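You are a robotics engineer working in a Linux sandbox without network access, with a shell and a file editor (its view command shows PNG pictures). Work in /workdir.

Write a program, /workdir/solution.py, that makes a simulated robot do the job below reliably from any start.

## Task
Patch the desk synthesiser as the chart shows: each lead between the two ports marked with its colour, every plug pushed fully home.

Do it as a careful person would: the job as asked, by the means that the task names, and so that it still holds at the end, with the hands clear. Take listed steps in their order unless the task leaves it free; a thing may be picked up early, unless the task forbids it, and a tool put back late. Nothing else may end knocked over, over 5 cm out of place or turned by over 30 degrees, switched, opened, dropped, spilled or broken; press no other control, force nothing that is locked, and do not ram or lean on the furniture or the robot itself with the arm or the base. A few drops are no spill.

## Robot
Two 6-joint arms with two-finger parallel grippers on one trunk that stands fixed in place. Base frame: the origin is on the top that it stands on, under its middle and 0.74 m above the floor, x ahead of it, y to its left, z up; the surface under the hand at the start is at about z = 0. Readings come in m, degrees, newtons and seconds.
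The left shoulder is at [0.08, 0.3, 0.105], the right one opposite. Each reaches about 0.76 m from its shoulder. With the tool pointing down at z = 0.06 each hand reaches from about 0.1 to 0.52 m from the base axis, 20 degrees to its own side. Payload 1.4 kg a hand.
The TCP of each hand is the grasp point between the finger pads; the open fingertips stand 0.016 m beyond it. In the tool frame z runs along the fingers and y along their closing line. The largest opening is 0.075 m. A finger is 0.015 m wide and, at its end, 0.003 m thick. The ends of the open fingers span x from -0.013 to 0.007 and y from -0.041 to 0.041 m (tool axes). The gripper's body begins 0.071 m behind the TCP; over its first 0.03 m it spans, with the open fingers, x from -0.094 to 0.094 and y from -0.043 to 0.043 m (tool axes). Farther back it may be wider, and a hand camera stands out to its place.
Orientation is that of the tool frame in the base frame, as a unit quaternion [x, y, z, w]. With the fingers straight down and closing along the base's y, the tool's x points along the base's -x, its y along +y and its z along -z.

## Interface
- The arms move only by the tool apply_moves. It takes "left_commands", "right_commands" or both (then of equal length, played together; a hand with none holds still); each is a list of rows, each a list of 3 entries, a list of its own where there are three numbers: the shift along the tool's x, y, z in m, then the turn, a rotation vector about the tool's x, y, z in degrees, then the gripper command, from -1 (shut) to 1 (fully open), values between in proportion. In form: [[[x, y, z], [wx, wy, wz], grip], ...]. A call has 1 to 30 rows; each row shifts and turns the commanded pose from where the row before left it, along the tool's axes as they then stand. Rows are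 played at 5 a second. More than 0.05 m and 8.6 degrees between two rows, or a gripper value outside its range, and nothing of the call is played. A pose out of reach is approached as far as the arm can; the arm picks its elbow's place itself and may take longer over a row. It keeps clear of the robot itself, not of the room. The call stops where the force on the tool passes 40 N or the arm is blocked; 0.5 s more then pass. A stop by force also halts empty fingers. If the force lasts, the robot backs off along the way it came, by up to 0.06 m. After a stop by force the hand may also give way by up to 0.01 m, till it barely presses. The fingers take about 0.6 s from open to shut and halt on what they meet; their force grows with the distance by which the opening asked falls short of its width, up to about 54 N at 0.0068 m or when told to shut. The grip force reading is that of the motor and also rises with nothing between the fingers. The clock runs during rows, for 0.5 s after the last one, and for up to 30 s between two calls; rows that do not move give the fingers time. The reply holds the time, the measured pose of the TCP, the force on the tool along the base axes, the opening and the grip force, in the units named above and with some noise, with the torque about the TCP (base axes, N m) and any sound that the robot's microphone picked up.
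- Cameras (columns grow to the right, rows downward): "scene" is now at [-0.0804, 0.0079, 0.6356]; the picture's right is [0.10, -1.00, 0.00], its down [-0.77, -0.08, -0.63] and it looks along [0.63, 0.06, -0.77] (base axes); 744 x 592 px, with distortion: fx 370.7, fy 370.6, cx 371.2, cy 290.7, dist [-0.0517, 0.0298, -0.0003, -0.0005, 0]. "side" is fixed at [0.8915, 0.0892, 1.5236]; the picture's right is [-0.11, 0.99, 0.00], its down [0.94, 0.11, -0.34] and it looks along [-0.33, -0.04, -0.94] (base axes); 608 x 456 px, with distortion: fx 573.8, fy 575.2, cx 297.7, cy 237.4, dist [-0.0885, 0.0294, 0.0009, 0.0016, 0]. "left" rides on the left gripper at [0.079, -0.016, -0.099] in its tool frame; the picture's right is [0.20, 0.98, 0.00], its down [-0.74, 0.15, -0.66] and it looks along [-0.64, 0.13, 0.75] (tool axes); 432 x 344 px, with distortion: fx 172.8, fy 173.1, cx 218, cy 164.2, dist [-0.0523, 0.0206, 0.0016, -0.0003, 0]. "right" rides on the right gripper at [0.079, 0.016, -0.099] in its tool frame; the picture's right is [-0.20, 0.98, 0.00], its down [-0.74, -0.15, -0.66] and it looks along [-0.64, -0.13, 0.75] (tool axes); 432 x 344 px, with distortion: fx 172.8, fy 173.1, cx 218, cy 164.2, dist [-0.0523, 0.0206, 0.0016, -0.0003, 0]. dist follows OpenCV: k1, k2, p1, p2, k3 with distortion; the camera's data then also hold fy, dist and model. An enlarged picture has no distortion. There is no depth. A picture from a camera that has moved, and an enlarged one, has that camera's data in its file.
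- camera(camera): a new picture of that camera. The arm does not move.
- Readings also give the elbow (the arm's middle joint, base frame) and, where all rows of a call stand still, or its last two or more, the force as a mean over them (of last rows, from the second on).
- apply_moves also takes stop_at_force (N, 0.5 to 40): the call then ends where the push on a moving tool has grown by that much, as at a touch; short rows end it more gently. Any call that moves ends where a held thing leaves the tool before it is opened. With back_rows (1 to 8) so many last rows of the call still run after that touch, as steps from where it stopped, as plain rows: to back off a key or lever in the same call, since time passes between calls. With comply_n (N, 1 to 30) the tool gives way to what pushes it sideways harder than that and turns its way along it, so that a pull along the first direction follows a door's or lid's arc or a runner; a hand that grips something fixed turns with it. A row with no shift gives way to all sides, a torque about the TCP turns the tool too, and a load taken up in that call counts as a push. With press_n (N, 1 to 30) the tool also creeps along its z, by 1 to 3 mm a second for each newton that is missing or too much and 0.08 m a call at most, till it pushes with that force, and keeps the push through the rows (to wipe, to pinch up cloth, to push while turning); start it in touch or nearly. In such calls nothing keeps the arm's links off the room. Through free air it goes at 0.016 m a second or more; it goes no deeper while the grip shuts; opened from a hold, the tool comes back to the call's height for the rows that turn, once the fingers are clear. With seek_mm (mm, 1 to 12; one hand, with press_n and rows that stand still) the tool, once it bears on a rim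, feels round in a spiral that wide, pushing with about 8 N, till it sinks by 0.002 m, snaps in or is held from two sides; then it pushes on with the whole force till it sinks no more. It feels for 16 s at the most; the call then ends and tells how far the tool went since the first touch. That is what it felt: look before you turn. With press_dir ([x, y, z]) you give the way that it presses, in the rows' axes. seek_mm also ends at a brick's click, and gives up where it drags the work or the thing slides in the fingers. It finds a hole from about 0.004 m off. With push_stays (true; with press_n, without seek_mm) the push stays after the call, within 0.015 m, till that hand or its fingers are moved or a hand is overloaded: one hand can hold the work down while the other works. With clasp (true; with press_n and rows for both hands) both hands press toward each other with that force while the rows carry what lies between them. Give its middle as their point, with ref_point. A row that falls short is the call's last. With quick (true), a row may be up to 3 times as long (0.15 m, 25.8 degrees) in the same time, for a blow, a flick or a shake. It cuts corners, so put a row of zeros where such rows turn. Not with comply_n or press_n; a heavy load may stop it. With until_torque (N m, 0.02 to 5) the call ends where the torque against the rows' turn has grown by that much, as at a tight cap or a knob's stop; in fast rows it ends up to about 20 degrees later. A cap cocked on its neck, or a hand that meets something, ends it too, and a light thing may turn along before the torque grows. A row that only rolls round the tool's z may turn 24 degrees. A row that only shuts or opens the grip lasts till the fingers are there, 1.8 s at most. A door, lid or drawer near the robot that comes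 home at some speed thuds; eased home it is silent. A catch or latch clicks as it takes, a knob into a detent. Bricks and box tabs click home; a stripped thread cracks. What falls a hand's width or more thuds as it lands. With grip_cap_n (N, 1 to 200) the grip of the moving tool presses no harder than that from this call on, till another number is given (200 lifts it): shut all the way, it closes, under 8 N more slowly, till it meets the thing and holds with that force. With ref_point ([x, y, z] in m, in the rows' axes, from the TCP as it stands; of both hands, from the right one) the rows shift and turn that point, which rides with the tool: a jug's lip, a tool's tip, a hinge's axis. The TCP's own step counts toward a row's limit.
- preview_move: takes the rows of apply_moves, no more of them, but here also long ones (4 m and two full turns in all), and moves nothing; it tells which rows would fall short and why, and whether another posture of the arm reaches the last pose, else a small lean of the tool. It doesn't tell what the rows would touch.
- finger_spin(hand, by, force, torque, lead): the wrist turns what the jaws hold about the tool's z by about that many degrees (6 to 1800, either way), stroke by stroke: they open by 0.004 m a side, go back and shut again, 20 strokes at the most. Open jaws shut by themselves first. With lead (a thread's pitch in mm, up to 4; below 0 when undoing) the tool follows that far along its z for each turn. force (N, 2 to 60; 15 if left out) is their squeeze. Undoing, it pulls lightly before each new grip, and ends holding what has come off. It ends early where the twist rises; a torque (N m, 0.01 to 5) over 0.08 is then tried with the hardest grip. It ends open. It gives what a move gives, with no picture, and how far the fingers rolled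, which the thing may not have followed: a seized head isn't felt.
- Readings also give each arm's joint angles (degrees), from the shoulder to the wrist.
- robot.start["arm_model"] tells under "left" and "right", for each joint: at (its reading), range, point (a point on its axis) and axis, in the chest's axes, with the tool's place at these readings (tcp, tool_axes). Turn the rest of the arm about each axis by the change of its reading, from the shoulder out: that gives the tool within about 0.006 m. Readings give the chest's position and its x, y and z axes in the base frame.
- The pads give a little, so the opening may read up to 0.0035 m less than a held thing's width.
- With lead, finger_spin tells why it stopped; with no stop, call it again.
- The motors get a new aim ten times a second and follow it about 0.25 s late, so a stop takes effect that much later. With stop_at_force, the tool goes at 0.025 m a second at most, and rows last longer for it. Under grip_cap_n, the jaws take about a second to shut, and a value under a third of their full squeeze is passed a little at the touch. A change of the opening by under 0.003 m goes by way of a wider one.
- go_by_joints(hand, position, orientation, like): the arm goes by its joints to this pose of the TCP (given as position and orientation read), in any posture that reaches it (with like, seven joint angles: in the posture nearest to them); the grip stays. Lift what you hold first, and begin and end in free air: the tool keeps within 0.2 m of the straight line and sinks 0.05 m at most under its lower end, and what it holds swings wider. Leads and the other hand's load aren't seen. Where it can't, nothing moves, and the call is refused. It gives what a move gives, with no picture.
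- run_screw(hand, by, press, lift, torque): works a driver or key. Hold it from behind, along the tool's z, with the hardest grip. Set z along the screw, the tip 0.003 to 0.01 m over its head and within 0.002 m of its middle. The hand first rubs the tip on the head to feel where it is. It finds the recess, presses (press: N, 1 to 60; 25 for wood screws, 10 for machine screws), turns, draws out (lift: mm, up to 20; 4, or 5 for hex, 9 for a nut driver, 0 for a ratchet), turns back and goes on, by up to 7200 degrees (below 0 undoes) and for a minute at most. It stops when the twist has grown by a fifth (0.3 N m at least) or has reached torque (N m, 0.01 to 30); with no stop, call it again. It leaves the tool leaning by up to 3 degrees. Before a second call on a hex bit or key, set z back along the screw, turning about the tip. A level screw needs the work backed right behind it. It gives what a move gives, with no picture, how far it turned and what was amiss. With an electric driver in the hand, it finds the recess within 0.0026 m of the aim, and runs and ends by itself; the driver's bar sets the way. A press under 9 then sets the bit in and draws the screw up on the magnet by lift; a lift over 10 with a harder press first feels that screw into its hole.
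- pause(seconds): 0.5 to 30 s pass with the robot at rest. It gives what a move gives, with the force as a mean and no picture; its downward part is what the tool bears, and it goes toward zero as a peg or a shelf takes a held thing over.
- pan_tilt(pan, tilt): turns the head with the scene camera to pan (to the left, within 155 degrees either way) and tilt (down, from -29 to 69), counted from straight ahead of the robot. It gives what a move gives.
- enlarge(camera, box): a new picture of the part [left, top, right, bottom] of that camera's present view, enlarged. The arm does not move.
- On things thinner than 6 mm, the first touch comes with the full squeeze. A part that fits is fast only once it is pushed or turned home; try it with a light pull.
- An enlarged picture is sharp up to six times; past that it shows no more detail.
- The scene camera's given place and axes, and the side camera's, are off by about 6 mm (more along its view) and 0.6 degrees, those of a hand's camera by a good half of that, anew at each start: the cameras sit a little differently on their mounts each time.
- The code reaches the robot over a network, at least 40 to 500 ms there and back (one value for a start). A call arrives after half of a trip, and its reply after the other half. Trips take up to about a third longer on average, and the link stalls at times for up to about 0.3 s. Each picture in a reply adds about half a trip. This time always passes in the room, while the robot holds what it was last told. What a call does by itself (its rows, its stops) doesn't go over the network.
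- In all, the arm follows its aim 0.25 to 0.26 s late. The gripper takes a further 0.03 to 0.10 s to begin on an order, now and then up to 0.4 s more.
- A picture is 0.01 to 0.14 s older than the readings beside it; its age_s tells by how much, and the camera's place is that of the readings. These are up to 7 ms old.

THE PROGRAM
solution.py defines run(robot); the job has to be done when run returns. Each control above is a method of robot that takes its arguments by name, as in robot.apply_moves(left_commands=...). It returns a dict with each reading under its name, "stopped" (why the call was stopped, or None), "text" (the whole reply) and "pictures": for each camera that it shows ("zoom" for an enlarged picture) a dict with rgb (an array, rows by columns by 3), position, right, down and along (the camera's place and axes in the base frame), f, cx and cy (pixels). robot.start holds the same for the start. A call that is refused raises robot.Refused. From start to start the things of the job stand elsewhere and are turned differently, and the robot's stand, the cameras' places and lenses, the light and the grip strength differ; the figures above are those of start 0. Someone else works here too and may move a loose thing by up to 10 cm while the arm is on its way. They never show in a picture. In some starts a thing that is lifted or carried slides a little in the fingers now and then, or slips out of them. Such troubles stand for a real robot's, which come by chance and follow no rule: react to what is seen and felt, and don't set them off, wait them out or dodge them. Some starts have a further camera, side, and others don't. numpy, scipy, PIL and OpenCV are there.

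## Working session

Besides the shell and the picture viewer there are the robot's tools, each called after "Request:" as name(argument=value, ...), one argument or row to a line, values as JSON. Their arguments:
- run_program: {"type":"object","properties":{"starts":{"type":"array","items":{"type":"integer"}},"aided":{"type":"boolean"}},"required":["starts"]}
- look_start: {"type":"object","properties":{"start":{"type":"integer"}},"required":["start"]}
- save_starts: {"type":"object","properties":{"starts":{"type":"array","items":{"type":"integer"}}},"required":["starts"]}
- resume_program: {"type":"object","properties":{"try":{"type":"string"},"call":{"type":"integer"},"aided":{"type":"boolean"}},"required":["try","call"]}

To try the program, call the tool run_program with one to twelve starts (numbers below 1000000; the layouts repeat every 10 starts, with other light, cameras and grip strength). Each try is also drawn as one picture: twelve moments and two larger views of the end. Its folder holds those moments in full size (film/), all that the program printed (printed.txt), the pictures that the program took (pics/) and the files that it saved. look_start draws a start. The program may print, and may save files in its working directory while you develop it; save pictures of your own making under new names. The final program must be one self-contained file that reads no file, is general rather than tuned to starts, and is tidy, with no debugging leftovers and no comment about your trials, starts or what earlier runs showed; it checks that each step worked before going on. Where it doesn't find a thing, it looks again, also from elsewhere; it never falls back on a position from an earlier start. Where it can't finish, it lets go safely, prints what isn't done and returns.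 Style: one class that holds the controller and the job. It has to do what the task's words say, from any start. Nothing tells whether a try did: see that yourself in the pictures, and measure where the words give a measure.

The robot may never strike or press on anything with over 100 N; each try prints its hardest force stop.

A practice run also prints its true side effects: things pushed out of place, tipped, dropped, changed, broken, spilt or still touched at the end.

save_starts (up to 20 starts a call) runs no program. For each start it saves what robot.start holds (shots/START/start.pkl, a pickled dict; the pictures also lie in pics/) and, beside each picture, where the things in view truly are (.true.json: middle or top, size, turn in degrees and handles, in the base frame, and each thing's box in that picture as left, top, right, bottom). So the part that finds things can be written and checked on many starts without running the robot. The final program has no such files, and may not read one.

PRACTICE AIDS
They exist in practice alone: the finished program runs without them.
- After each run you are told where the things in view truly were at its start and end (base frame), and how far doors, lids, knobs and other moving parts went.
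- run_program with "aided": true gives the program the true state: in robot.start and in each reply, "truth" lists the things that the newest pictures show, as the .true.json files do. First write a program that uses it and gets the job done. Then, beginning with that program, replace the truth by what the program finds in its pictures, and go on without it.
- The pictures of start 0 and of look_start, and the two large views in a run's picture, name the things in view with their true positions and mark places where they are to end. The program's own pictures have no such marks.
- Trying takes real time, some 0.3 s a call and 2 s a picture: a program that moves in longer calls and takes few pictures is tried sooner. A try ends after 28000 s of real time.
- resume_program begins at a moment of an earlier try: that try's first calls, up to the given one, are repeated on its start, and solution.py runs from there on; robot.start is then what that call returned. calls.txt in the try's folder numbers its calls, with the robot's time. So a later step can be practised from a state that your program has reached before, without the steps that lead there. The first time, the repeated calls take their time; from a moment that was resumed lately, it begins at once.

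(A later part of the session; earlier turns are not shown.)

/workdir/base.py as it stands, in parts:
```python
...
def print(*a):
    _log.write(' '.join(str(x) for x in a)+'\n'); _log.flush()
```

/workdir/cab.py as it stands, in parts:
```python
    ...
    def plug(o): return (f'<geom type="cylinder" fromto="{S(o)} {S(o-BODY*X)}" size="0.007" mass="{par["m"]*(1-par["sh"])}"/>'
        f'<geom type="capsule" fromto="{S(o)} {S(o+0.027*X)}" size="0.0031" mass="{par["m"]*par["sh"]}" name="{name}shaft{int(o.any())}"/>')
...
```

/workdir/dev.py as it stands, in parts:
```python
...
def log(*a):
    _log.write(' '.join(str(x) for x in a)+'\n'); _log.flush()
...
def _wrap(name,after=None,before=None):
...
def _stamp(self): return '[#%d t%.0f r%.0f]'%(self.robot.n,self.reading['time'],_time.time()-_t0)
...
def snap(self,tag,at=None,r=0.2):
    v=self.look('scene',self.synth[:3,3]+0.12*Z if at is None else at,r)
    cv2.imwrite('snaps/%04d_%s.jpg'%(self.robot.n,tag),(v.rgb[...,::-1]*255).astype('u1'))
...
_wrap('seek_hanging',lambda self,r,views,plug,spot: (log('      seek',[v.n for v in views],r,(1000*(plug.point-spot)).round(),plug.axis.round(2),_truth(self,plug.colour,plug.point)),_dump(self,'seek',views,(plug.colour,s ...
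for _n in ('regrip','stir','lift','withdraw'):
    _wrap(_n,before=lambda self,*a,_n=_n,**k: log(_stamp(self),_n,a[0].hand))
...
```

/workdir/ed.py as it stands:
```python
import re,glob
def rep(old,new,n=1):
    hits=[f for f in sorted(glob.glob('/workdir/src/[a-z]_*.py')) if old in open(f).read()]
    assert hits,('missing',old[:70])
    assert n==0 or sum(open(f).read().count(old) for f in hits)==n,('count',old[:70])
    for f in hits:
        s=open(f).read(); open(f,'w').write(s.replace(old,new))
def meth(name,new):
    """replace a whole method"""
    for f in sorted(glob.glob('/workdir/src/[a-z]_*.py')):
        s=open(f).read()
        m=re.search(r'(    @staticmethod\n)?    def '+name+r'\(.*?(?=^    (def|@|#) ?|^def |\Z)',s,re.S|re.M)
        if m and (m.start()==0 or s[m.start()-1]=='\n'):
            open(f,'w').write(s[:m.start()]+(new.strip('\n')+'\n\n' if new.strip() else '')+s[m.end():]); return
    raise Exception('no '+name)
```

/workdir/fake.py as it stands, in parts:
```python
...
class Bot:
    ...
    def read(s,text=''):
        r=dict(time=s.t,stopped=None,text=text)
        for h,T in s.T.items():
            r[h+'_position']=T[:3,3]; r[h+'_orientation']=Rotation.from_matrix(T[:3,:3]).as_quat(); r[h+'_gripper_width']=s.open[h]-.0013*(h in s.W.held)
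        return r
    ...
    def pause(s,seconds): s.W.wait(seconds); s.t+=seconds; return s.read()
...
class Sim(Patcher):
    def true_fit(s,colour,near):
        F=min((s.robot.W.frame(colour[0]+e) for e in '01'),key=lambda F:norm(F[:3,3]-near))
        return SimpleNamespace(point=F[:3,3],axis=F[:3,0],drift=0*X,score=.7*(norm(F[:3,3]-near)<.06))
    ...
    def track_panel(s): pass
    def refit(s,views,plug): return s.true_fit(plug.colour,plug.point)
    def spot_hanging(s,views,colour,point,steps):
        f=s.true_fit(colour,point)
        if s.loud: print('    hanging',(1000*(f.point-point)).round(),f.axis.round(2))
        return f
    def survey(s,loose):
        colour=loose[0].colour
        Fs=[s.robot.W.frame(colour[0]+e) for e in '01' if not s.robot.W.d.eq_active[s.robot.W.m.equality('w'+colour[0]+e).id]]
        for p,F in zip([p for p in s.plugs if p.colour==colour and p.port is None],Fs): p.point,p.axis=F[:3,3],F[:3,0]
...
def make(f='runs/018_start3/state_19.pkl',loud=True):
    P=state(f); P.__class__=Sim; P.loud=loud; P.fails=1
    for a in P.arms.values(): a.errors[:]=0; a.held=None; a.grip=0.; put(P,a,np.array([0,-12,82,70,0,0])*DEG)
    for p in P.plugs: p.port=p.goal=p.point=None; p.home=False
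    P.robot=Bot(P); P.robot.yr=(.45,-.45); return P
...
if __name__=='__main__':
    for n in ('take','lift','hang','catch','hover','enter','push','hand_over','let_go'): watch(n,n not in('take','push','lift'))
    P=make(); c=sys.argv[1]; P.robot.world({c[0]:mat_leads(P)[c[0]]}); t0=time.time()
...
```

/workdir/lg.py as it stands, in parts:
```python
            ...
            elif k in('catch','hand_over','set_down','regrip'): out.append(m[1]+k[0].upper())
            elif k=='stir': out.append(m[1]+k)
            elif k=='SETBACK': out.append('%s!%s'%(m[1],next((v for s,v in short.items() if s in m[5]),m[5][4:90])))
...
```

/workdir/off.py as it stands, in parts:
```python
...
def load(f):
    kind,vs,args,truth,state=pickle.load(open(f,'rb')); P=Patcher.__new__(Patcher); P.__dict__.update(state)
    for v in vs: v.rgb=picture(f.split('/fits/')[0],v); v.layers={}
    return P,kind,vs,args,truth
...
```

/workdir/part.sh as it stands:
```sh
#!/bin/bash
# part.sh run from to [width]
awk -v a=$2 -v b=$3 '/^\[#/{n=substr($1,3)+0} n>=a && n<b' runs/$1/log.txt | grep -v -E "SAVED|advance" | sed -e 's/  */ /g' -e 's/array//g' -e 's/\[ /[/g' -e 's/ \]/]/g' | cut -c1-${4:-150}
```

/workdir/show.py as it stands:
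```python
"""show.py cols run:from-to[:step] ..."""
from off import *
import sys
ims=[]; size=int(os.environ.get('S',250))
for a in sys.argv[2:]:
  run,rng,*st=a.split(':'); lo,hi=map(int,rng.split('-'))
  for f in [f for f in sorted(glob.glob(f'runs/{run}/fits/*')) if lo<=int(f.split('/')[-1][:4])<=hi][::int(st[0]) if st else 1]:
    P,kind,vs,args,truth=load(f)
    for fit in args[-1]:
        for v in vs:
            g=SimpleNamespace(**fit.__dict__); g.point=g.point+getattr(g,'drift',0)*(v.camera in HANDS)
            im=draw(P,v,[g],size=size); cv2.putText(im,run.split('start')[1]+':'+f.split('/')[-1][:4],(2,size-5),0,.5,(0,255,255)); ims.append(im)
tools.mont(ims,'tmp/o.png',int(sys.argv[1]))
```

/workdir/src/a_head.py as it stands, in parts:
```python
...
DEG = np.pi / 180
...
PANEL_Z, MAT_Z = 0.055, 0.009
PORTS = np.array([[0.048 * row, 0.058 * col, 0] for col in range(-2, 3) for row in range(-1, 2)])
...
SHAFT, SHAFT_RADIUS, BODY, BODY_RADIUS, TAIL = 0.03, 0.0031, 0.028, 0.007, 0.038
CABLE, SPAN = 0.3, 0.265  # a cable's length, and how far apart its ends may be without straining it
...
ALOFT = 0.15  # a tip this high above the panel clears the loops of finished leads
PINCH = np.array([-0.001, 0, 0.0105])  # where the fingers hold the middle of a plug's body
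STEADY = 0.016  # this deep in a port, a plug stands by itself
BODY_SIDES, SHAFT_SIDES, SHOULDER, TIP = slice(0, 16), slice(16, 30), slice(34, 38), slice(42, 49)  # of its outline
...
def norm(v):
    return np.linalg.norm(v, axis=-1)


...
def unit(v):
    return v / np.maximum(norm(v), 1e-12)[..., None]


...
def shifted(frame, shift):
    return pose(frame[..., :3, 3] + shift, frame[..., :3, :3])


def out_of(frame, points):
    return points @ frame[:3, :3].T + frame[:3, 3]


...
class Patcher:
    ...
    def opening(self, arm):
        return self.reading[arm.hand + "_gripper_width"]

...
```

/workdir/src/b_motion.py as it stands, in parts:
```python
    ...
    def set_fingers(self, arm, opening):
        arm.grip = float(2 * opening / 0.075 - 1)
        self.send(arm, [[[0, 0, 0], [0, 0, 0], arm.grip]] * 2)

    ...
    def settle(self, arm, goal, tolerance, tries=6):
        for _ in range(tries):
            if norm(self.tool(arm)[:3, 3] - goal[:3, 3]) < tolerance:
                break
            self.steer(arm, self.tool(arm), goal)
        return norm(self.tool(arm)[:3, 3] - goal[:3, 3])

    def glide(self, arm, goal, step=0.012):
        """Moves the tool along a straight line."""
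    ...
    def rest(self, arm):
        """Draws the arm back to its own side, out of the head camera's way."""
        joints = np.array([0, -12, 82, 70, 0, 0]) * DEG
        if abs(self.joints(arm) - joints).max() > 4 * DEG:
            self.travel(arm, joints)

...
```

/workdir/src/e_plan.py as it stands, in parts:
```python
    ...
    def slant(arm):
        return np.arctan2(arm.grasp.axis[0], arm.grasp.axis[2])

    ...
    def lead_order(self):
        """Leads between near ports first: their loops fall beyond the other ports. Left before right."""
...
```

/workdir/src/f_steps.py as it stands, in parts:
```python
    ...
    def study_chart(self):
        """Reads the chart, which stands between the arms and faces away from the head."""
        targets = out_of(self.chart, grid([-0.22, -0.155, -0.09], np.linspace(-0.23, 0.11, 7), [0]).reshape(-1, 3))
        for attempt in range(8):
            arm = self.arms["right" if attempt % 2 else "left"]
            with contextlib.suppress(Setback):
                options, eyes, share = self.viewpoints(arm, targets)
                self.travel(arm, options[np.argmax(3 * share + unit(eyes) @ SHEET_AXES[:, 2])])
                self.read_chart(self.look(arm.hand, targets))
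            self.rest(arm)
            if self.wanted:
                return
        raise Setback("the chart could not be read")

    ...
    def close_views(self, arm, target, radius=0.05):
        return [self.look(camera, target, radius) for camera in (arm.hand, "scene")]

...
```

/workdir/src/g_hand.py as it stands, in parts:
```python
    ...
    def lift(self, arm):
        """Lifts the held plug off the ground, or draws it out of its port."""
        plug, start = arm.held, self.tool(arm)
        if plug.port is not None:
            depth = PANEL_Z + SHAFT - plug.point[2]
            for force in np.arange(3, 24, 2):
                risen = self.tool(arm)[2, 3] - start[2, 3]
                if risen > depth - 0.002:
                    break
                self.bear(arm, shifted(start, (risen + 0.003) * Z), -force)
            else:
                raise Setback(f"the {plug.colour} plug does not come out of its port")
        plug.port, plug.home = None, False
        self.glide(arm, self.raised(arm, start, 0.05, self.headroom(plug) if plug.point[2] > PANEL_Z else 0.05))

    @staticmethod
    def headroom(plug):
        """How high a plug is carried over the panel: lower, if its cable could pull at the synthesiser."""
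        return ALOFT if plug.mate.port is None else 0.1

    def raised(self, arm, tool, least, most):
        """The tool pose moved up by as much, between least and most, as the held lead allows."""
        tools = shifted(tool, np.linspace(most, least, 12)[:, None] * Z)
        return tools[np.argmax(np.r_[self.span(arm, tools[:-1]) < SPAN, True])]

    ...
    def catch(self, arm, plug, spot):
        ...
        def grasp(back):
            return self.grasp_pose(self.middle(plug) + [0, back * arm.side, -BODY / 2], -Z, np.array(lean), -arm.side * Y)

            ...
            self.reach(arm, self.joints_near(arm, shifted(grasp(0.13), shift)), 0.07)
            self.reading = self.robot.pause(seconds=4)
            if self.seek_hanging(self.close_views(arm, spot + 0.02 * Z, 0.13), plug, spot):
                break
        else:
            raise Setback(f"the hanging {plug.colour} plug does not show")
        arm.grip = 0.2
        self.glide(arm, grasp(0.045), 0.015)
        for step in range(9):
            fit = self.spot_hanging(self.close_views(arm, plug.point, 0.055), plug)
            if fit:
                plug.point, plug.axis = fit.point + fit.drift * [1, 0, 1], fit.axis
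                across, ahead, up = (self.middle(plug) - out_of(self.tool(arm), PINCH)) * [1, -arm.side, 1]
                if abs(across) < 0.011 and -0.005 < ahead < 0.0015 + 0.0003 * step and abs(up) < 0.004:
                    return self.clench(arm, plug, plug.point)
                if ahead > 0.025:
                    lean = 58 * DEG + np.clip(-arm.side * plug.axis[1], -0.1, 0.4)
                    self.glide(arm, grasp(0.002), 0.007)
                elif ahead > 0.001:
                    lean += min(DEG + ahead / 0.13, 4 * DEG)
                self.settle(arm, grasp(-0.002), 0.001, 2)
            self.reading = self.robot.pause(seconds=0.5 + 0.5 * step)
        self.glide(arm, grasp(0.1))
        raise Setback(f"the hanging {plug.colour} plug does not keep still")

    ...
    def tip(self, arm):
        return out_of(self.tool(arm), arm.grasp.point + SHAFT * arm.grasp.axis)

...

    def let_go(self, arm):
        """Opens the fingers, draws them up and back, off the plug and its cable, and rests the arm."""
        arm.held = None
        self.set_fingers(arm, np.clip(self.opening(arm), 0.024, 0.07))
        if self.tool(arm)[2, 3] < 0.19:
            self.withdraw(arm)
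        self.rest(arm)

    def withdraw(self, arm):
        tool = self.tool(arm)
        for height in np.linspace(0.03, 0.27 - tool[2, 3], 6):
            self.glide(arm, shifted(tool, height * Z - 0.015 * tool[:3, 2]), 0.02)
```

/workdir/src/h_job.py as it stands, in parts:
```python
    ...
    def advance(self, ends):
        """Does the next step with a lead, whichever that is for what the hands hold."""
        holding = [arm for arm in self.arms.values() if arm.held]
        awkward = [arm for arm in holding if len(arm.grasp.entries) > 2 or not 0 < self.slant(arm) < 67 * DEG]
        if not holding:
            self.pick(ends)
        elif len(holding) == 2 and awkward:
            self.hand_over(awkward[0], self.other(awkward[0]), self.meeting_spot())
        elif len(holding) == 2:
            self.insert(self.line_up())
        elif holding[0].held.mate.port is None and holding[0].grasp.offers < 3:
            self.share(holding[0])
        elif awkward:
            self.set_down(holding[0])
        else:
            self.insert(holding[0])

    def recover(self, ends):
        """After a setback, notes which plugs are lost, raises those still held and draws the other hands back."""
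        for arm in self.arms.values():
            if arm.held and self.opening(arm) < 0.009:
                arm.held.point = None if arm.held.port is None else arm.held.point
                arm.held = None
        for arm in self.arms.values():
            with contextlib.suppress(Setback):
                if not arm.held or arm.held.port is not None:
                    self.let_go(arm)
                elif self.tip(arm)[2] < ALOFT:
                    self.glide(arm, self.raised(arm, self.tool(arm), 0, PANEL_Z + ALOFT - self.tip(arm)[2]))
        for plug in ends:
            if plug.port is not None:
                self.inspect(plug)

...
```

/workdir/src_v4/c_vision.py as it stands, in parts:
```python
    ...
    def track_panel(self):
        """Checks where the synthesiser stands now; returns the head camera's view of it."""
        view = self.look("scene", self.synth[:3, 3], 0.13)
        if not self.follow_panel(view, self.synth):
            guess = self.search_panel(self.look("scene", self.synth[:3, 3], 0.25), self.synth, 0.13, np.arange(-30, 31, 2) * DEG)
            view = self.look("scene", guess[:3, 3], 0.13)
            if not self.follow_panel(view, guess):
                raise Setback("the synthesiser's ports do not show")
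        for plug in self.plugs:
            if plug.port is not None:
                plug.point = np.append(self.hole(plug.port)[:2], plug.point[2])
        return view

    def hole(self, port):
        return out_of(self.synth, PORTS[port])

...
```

View /workdir/tmp/o.png

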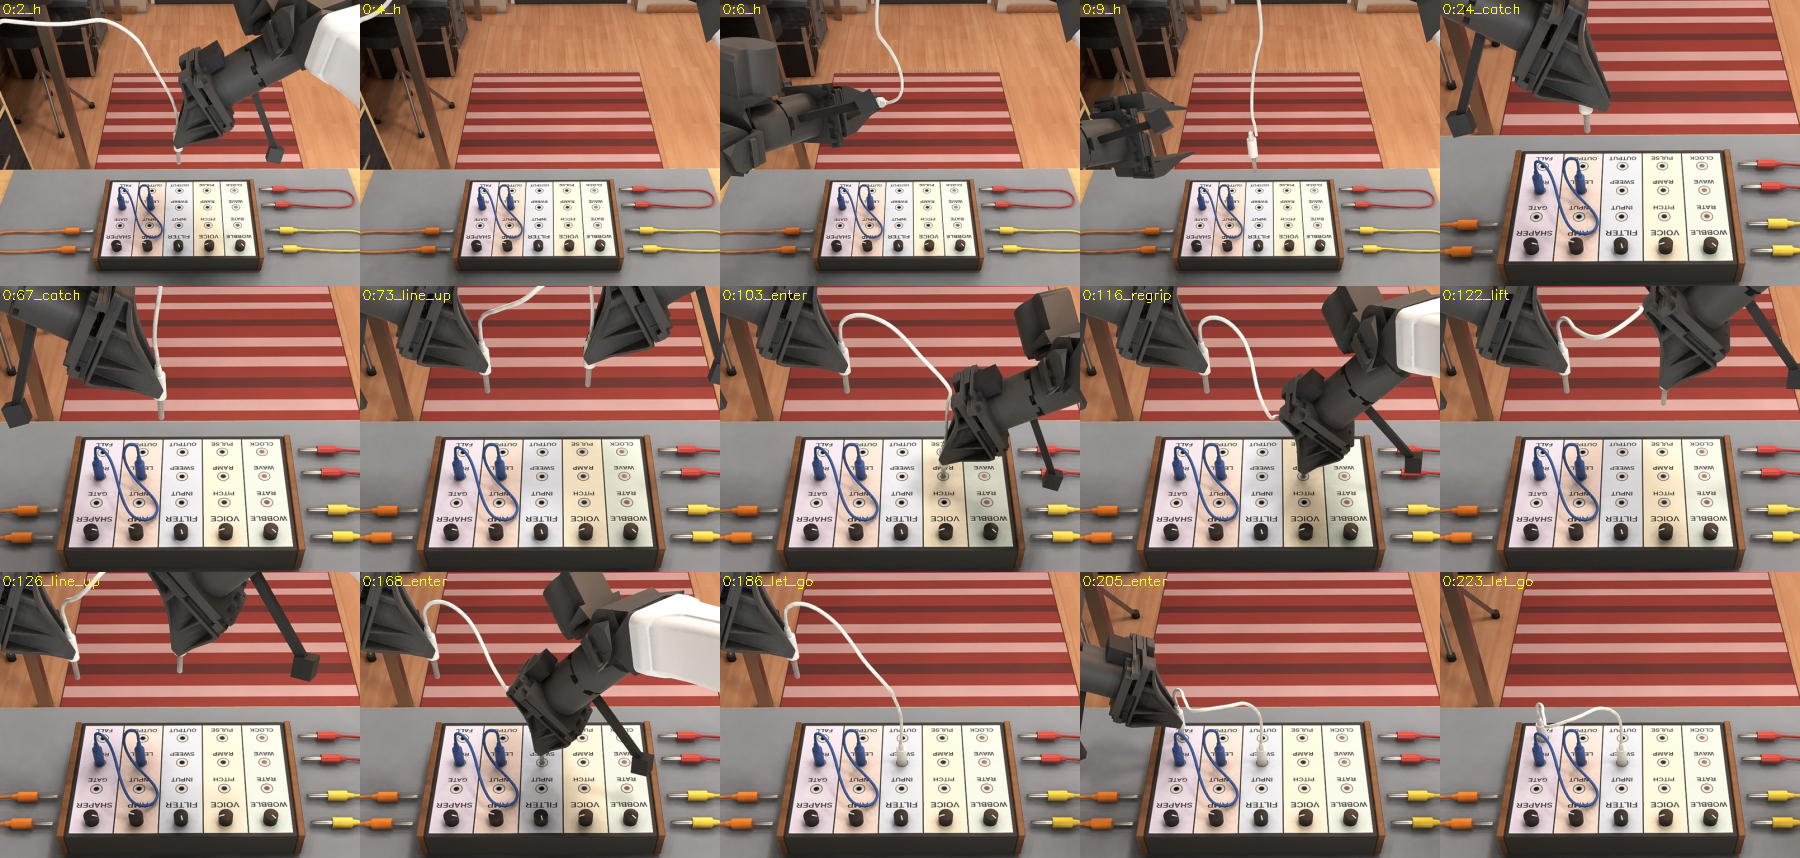

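```bash
cd /workdir; S=330 python3 show.py 4 031_start0:22-26 031_start0:65-70;  ./part.sh 031_start0 0 300 230 | grep -E "hanging" | sed 's/.*off//';  ./part.sh 031_start0 128 168 130 | grep -v reg | cut -c1-110 | head -40
```

```text
 [5. 48. -2.]
 [-0. -3. -2.]
 [9. 56. -3.]
 [4. -8. -3.]
 [-2. 4. 2.]
 [-1. -10. 4.]
 [1. 0. -7.]
 [-2. 1. 1.]
[#128 t637 r461] enter right 7
 glide 129 r z 254 lag [0.4 0.3 -0. -0. -0.3 0.3] F [-5.1, -3.4, -4.1] held
 glide 131 r z 126 lag [0.3 0.7 -0.2 -0.1 -0.1 0.1] F [-4.8, -3.0, -2.4] held
 fit [132, 133] c [0.4573 0.02 0.1122] ax [0.01 -0. -1.] tilt 0 dr [-0.1 0.1 0.1] sc 0.31 0.16 [([0.453, 0.019
 held [-3.3 -0.1 7.6] slant 40.1 skew -0.2 ('miss', ([2. , -1.5, 23.2])) True q [34. 27. 62. 55. 23. -28.]
 steer 134 [-1.8 1.4 -15.2] moved [-1.1 1.9 -13.7] lag [0.4 0.8 -0. -0. 0.1 0.1] F [-0.1, 0.7, 1.0]
 fit [135, 136] c [0.4558 0.0217 0.0978] ax [-0. -0. -1.] tilt 0 dr [0.2 0.2 0.5] sc 0.28 0.15 [([0.451, 0.02,
 held [-3.2 -0.2 7.8] slant 40.1 skew 0.2 ('miss', ([0.2, 0.3, 8.8])) True q [34. 27. 65. 52. 23. -28.]
 steer 137 [-0.3 -0.2 -3.8] moved [-1.1 -0.2 -5.4] lag [0.4 0.8 -0.2 -0. -0. 0.] F [-2.5, -1.4, 0.3]
 steer 138 [0.9 0. -0.4] moved [0.2 -0. -0.4] lag [0.4 0.7 -0. -0.4 -0.2 -0.] F [0.0, -0.9, 0.6]
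 steer 139 [0.7 0. -4.] moved [0.7 0.6 -2.] lag [0.4 0.6 0.5 -0.8 -0.3 -0.1] F [0.5, -0.9, 1.5]
 steer 140 [-0. -0.6 -5.] moved [1. -0.1 -3.9] lag [0.3 0.4 1.1 -1.3 -0.2 -0.1] F [1.5, 0.0, 4.5]
 steer 141 [-1. -0.5 -5.1] moved [-0.5 0.2 -0.3] lag [0.3 0.7 1.5 -1.5 -0.1 -0.1] F [2.9, 0.4, 6.0]
 steer 142 [-0.6 -0.7 -4.8] moved [-0.8 0.3 -0.3] lag [0.1 1.5 1.1 -1. 0.1 -0.2] F [2.0, -0.3, 7.2]
 bear 143 -1.5 tip [460.2 24.6 10.7] F [-1.7, -1.7, -1.3]
 dip False
 steer 144 [-2.7 -2.5 -4.8] moved [-2.1 -4. -1.2] lag [0.2 0.3 -0.2 -0.2 0.1 0.2] F [0.8, 0.8, 0.8]
 steer 145 [-0.6 1.5 -5.6] moved [-0.8 2.9 -1.1] lag [0.1 0.7 -0.1 -0.1 0. 0.2] F [0.1, -0.3, 0.6]
 steer 146 [0.2 -1.4 -5.4] moved [-0.4 -0.2 -6.1] lag [-0.1 0.5 0.1 -0.3 -0. 0.2] F [-1.5, -1.3, 0.3]
 steer 147 [0.5 -1.2 0.6] moved [0.5 0. -0.6] lag [-0.2 0.4 -0. 0.1 0.1 -0.1] F [2.4, 1.6, 1.0]
 steer 148 [0. -1.2 1.2] moved [0.5 -1.4 -0.4] lag [-0.1 0.4 -0.4 0.6 0. -0.3] F [0.6, 1.2, 0.6]
 steer 149 [-0.5 0.2 -1.4] moved [-0.9 -0.2 -1.2] lag [-0.2 0.2 0.1 -0.1 0.1 0.1] F [-3.4, -2.1, -1.2]
 steer 150 [0.4 0.4 -3.2] moved [0.4 -0.2 -4.2] lag [-0.1 0.2 -0.2 0.1 0.1 -0.1] F [-4.2, -2.0, 0.4]
 steer 151 [-0. 0.6 -3.] moved [-0.5 0.9 -0.] lag [-0.1 0.3 0.4 -0.6 0. -0.2] F [0.0, 1.0, 0.6]
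 steer 152 [0.5 -0.3 -3.] moved [1.2 -1.5 -0.3] lag [0.1 0.5 0.7 -1. -0. -0.4] F [3.0, 1.8, 1.9]
 bear 153 -1.5 tip [460.2 24.2 6.9] F [0.8, 0.5, 0.0]
 dip False
 steer 154 [-3.1 -2.2 1.9] moved [-3.7 -2.2 -0.1] lag [0. -0.6 -0.6 0.2 0.1 -0.1] F [1.7, 0.5, -1.5]
 fit [155, 156] c [0.4553 0.0213 0.0945] ax [0.01 -0.01 -1.] tilt 0 dr [-0.1 0.2 0.2] sc 0.25 0.15 [([0.451, 0
 held [-3.1 0.1 7.7] slant 40.0 skew -0.3 ('miss', ([-0.1, -0.3, 5.5])) True q [34. 27. 65. 52. 22. -28.]
 steer 157 [0.4 0.2 -0.5] moved [-0.4 1. 0.3] lag [-0.1 -0.4 -0.8 0.3 0.2 -0.] F [-1.6, -1.2, -1.9]
 steer 158 [0.8 -0.8 -2.8] moved [-0.4 0.4 -0.] lag [-0.3 -0.2 -0.6 0.1 0.1 0.] F [-5.0, -2.8, -2.2]
 steer 159 [1.2 -1.3 -3.7] moved [1.2 -0.4 0.9] lag [-0.4 0.1 -0.1 -0.2 0. 0.1] F [0.3, 1.2, 0.3]
 steer 160 [0.1 -0.8 -4.6] moved [0.5 0.2 0.1] lag [-0.5 0.3 0.5 -0.6 0.1 0.1] F [0.1, 0.2, -0.1]
 steer 161 [-0.4 -1.1 -4.7] moved [-0.2 -1.5 -4.8] lag [-0.4 0.5 0.1 -0.2 0.2 0.1] F [1.1, -0.1, 2.1]
 steer 162 [-0.2 0.5 -3.] moved [0.9 -1. -1.3] lag [-0.2 0.6 0.2 -0.3 0.1 0.1] F [-0.9, -0.4, 1.3]
 steer 163 [-1.1 1.5 -4.7] moved [0.7 -0.1 -4.] lag [0.1 0.7 0.2 -0.2 0. -0.] F [0.4, -1.3, 1.6]
 steer 164 [-1.8 1.6 -4.6] moved [-0.6 1.2 -0.6] lag [0.2 0.8 0.8 -0.7 0. -0.3] F [-0.8, -0.4, 2.6]
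 steer 165 [-1.2 0.4 -4.] moved [-1. -0. -7.3] lag [0.4 0.7 0.3 -0.2 -0.2 -0.2] F [0.3, -0.7, 2.3]
 dip True
```

View /workdir/tmp/o.png

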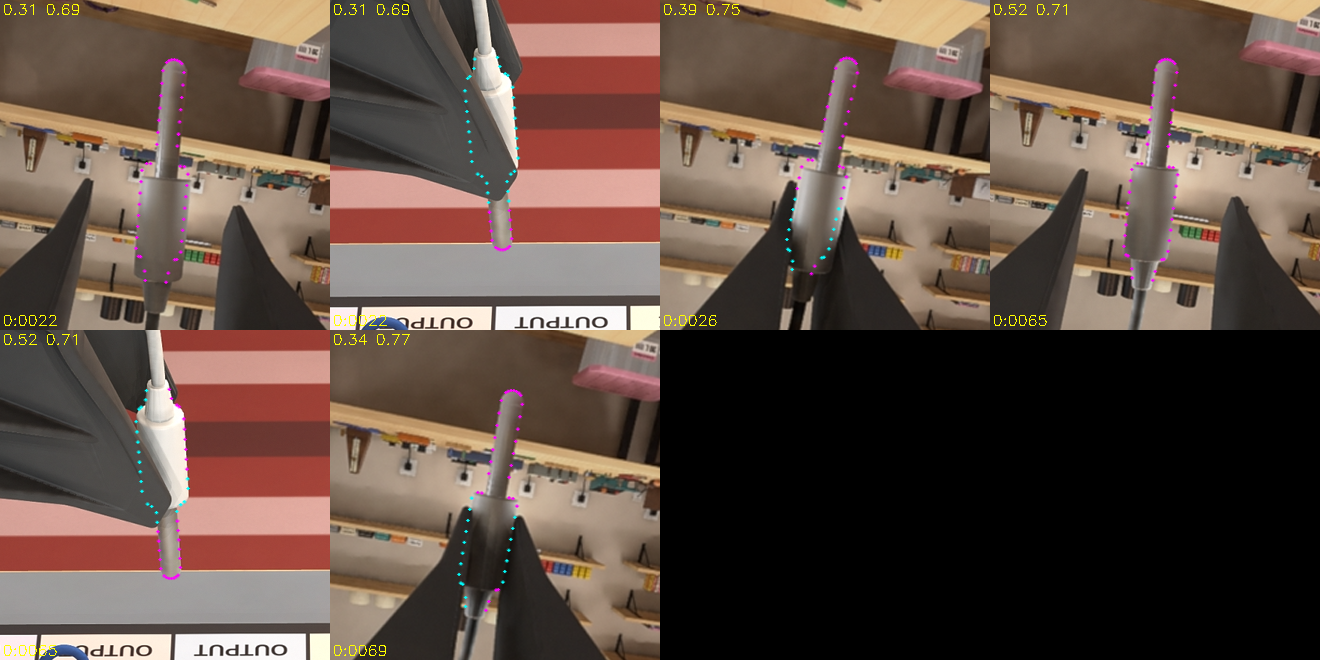

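```bash
cd /workdir; cat > p1.py <<'E'
from ed import *
rep('''        for step in range(9):
            fit = self.spot_hanging(self.close_views(arm, plug.point, 0.055), plug)
            if fit:
                plug.point, plug.axis = fit.point + fit.drift * [1, 0, 1], fit.axis
                across''','''        for step in range(14):
            before, fit = plug.point, self.spot_hanging(self.close_views(arm, plug.point, 0.055), plug)
            if fit:
                plug.point, plug.axis = fit.point + fit.drift * [1, 0, 1], fit.axis
            if fit and norm((plug.point - before) * [0.5, 1, 0]) < 0.004 + 0.0003 * step:
                across''')
rep('''                self.settle(arm, grasp(-0.002), 0.001, 2)
            self.reading = self.robot.pause(seconds=0.5 + 0.5 * step)
''','''                self.settle(arm, grasp(-0.0015), 0.001, 2)
            else:
                self.reading = self.robot.pause(seconds=self.random.uniform(2, 3))
''')
rep('0.0015 + 0.0003 * step and abs(up)','0.0015 + 0.0002 * step and abs(up)')
rep('not 0 < self.slant(arm) < 67 * DEG','not 0 < self.slant(arm) < 71 * DEG')
rep('''STEADY = 0.016''','''HOOKS = np.array([PINCH, [0, 0, -0.09], [0.085, 0, -0.106]])  # fingers, gripper and camera, which may catch a cable
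STEADY = 0.016''')
meth('tangle','''
    def loops(self, skip=None):
        """The two ends of each cable that stands in the panel."""
        return [np.array([plug.point, plug.mate.point]) + TAIL * Z for plug in self.plugs[::2]
                if None not in (plug.port, plug.mate.port) and not (skip and plug.colour == skip.colour)]

    def tangle(self, tools, skip=None):
        """How deep the hand would reach into the room that the loops on the panel may take up."""
        hooks = HOOKS @ np.swapaxes(tools[..., :3, :3], -1, -2) + tools[..., None, :3, 3]
        return sum(np.maximum(CABLE + 0.06 - norm(hooks[..., None, :] - ends).sum(-1), 0) @ [0.15, 0.1, 0.25]
                   for ends in self.loops(skip))
''')
meth('withdraw','')
meth('let_go','''
    def let_go(self, arm):
        """Opens the fingers, draws them up and back, off the plug and its cable, and rests the arm."""
        arm.held = None
        self.set_fingers(arm, np.clip(self.opening(arm), 0.024, 0.07))
        tool = self.tool(arm)
        if tool[2, 3] < 0.22:
            self.glide(arm, shifted(tool, 0.03 * Z - 0.015 * tool[:3, 2]))
            self.rise(arm, shifted(tool, (0.265 - tool[2, 3]) * Z - 0.015 * tool[:3, 2]))
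        self.rest(arm)
''')
rep('''    def raised(self, arm, tool, least, most):''','''    def rise(self, arm, goal):
        """Goes up to a pose in steps. If that moves the synthesiser, the camera passes over the tautest loop to shed it."""
        loops, height = self.loops(), self.tool(arm)[2, 3]
        while height < goal[2, 3]:
            height = height + 0.035 if loops and height < goal[2, 3] - 0.045 else goal[2, 3]
            self.glide(arm, shifted(goal, (height - goal[2, 3]) * Z), 0.02)
            if loops and self.panel_moved():
                camera = out_of(self.tool(arm), HOOKS[2])
                ends = loops.pop(np.argmin(abs(norm(loops - camera).sum(1) - CABLE)))
                way = (ends.mean(0) - camera) * [1, 1, 0]
                height = max(height - 0.035, 0.15)
                self.glide(arm, shifted(goal, (height - goal[2, 3]) * Z))
                goal = shifted(goal, unit(way) * min(norm(way) + 0.04, 0.15))
                self.glide(arm, shifted(goal, (height - goal[2, 3]) * Z))
                self.panel_moved()

    def raised(self, arm, tool, least, most):''')
rep('''        self.glide(arm, self.raised(arm, start, 0.05, self.headroom(plug) if plug.point[2] > PANEL_Z else 0.05))
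''','''        if plug.point[2] > PANEL_Z - 0.005:
            self.rise(arm, self.raised(arm, start, 0.05, self.headroom(plug) + 0.015))
        else:
            self.glide(arm, shifted(start, 0.05 * Z))
''')
rep('''self.glide(arm, self.raised(arm, self.tool(arm), 0, PANEL_Z + ALOFT - self.tip(arm)[2]))''',
    '''self.rise(arm, self.raised(arm, self.tool(arm), 0, PANEL_Z + self.headroom(arm.held) - self.tip(arm)[2]))''')
rep('''    def hole(self, port):''','''    def panel_moved(self):
        """Whether the synthesiser has left the place where it was last seen."""
        before = out_of(self.synth, PORTS)
        try:
            self.track_panel()
        except Setback:
            return True
        return norm(out_of(self.synth, PORTS) - before).max() > 0.003

    def hole(self, port):''')
rep('''        with contextlib.suppress(Setback):
            self.track_panel()
        self.glide(arm, self.upright''','''        self.panel_moved()
        self.glide(arm, self.upright''')
rep('''        """Checks where the synthesiser stands now; returns the head camera's view of it."""''','''        """Checks where the synthesiser stands now."""''')
rep('''plug.point[2])
        return view
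''','''plug.point[2])
''')
E
python3 p1.py; sed -i "s/'lift','withdraw')/'lift','rise')/" dev.py; cat >> dev.py <<'E'
_wrap('panel_moved',lambda self,r: (log(_stamp(self),'MOVED',(1000*(self.synth-self.mat)[:2,3]).round(),'%.1f'%((self.synth-self.mat)[1,0]/DEG)),snap(self,'moved')) if r else 0)
E
sed -i "s/elif k=='stir': out.append(m\[1\]+k)/elif k=='stir': out.append(m[1]+k)\n            elif k=='MOVED': out.append(m[1]+'M'+re.sub(r'\\\\.? +',',',m[5]))/" lg.py
python3 - <<'E'
s=open('/workdir/fake.py').read()
i=s.index('    def spot_hanging'); j=s.index('    def survey')
s=s[:i]+'''    def spot_hanging(s,views,plug): return s.true_fit(plug.colour,plug.point)
    def seek_hanging(s,views,plug,spot):
        f=s.true_fit(plug.colour,spot); plug.point,plug.axis=f.point,f.axis; print('    seek',(1000*(f.point-spot)).round()); return True
'''+s[j:]
s=s.replace("p.home=False","p.home=False; p.pushes=0").replace("'hand_over','let_go'):","'hand_over','let_go','regrip'):")
open('/workdir/fake.py','w').write(s)
E
(python3 fake.py blue > tmp/b.txt 2>&1 & python3 fake.py yellow > tmp/y.txt 2>&1; wait); cut -c1-130 tmp/b.txt tmp/y.txt; cat > h17.py <<'E'
from off import *
r=[]
for f in sorted(glob.glob('runs/028_*/fits/*_refit_*')):
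    kind,vs,args,truth,st=pickle.load(open(f,'rb'))
    if args[0].colour!='white': continue
    P,kind,vs,args,truth=load(f); r.append('%.2f>%.2f'%(args[1][0].score,P.refit(vs,args[0]).score))
print(*r); print(P.lead_order())
E
python3 h17.py
```

```text
  take    l  t11 slant 53 [ 11  41  72  67 -38 -77] limit 9.2 gap 0.1 hands 381.7 brush -0.0 pull -0.0
  lift    l  t13 slant 53 [ 11  38  66  76 -38 -77] limit 10.8 gap 16.5 hands 501.7 brush -0.0 pull -0.0
  hang    l  t29 slant 53 [-43   7  39  36   7 101] limit 7.0 gap 68.5 hands 277.9 brush -0.0 pull -0.2
    seek [-1. -0. -0.]
  catch   r  t65 slant 57 [ 25  19  48  78  50 -48] limit 1.6 gap -1.1 hands 130.9 brush -0.0 pull -0.2
  hover   l  t69 slant 53 [-13   9  60  83 -47  55] limit 3.6 gap 152.8 hands 68.5 brush -0.0 pull -0.1
  hover   r  t70 slant 57 [ 21  19  50  84  53 -55] limit 3.3 gap 165.5 hands 121.9 brush -0.0 pull -0.0
  hover   l  t72 slant 53 [-18  11  59  78 -45  48] limit 6.2 gap 170.6 hands 105.1 brush -0.0 pull -0.0
  enter   r 3 t82 slant 57 [ 21  14  94  39  50 -47] limit 11.8 gap 25.3 hands 104.3 brush -0.0 pull -0.1
  push    r  t88 slant 57 [ 21  15  96  36  50 -47] limit 36.2 gap 20.7 hands 134.9 brush -0.0 pull -0.1
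  regrip  r  t88 slant 57 [ 21  15  96  36  50 -47] 
  let_go  r  t99 None [  0 -12  82  70   0   0] limit 4.7 gap 4.4 hands 88.8 brush -0.0 pull -0.1
  enter   l 13 t110 slant 53 [ -9  15  89  47 -47  54] limit 2.0 gap 35.0 hands 342.5 brush -0.0 pull -0.1
  push    l  t120 slant 53 [ -9  17  93  43 -47  54] limit 37.4 gap 13.4 hands 405.2 brush -0.0 pull -0.0
  let_go  l  t133 None [  0 -12  82  70   0   0] limit 0.5 gap 5.0 hands 393.9 brush -0.0 pull -0.0
  take    l  t147 slant 40 [-37  30  67  57 -31  46] limit 2.1 gap 0.4 hands 220.4 brush -0.0 pull -0.1
  lift    l  t155 slant 40 [-37  34  32  87 -31  46] limit 0.2 gap 26.9 hands 193.5 brush -0.0 pull -0.1
  enter   l 10 t166 slant 33 [-24  25  68  64 -25  46] limit 1.4 gap 32.5 hands 208.9 brush -0.0 pull -0.1
  push    l  t176 slant 33 [-24  25  72  59 -25  46] limit 23.9 gap 14.0 hands 313.6 brush -0.0 pull -0.1
  let_go  l  t189 None [  0 -12  82  70   0   0] limit 0.9 gap 4.7 hands 300.3 brush -0.0 pull -0.1
38.32161235809326
  take    r  t12 slant 50 [ -9  25 101  62  39  77] limit 12.0 gap 0.1 hands 441.0 brush -0.0 pull -0.0
  lift    r  t13 slant 50 [-9 19 96 73 39 77] limit 14.3 gap 16.5 hands 459.9 brush -0.0 pull -0.0
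  hang    r  t30 slant 50 [  44   10   35   37   -7 -101] limit 7.0 gap 54.7 hands 263.3 brush -0.0 pull -0.2
    seek [3. 8. 1.]
  catch   l  t66 slant 57 [-23  17  50  81 -51  51] limit 1.1 gap -0.3 hands 128.3 brush -0.0 pull -0.2
  hover   r  t70 slant 50 [ 17  10  57  84  43 -52] limit 2.9 gap 164.6 hands 68.8 brush -0.0 pull -0.1
  hover   l  t71 slant 57 [-16   9  63  74 -49  47] limit 8.5 gap 164.3 hands 125.3 brush -0.0 pull -0.0
  hover   r  t73 slant 50 [ 25  15  53  78  39 -43] limit 5.0 gap 171.2 hands 104.9 brush -0.0 pull -0.0
  enter   r 3 t83 slant 50 [ 24  15  89  46  42 -49] limit 2.8 gap 35.1 hands 105.6 brush -0.0 pull -0.1
  push    r  t89 slant 50 [ 24  16  91  44  42 -49] limit 37.0 gap 23.1 hands 121.8 brush -0.0 pull -0.1
  regrip  r  t89 slant 50 [ 24  16  91  44  42 -49] 
  let_go  r  t99 None [  0 -12  82  70   0   0] limit 3.4 gap 5.0 hands 116.6 brush -0.0 pull -0.1
  enter   l 9 t110 slant 57 [-17   9 100  37 -49  47] limit 13.6 gap 24.5 hands 330.3 brush -0.0 pull -0.1
  push    l  t120 slant 57 [-17  11 103  32 -49  47] limit 31.3 gap 13.5 hands 356.7 brush -0.0 pull -0.0
  let_go  l  t133 None [  0 -12  82  70   0   0] limit 6.6 gap 4.8 hands 338.6 brush -0.0 pull -0.0
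  take    l  t148 slant 46 [-42  17  90  28  -9   9] limit 14.7 gap 0.2 hands 210.7 brush -0.0 pull -0.0
  lift    l  t156 slant 46 [-42  15  65  54  -9   9] limit 33.1 gap 21.8 hands 188.2 brush -0.0 pull -0.1
  enter   l 8 t166 slant 49 [-24  31  66  46 -36  40] limit 14.0 gap 24.9 hands 201.7 brush -0.0 pull -0.1
  push    l  t176 slant 49 [-24  32  70  42 -36  40] limit 41.2 gap 5.1 hands 300.9 brush -0.0 pull -0.1
  let_go  l  t190 None [  0 -12  82  70   0   0] limit 6.5 gap 4.8 hands 283.6 brush -0.0 pull -0.1
41.13918972015381
0.72>0.72 0.71>0.71 0.79>0.79 0.68>0.68 0.68>0.70 0.76>0.75 0.71>0.71 0.60>0.48 0.47>0.38 0.64>0.64 0.77>0.77 0.54>0.47 0.63>0.50 0.58>0.52 0.75>0.74 0.73>0.69 0.68>0.69
['blue', 'green', 'yellow', 'red', 'white', 'orange']
```

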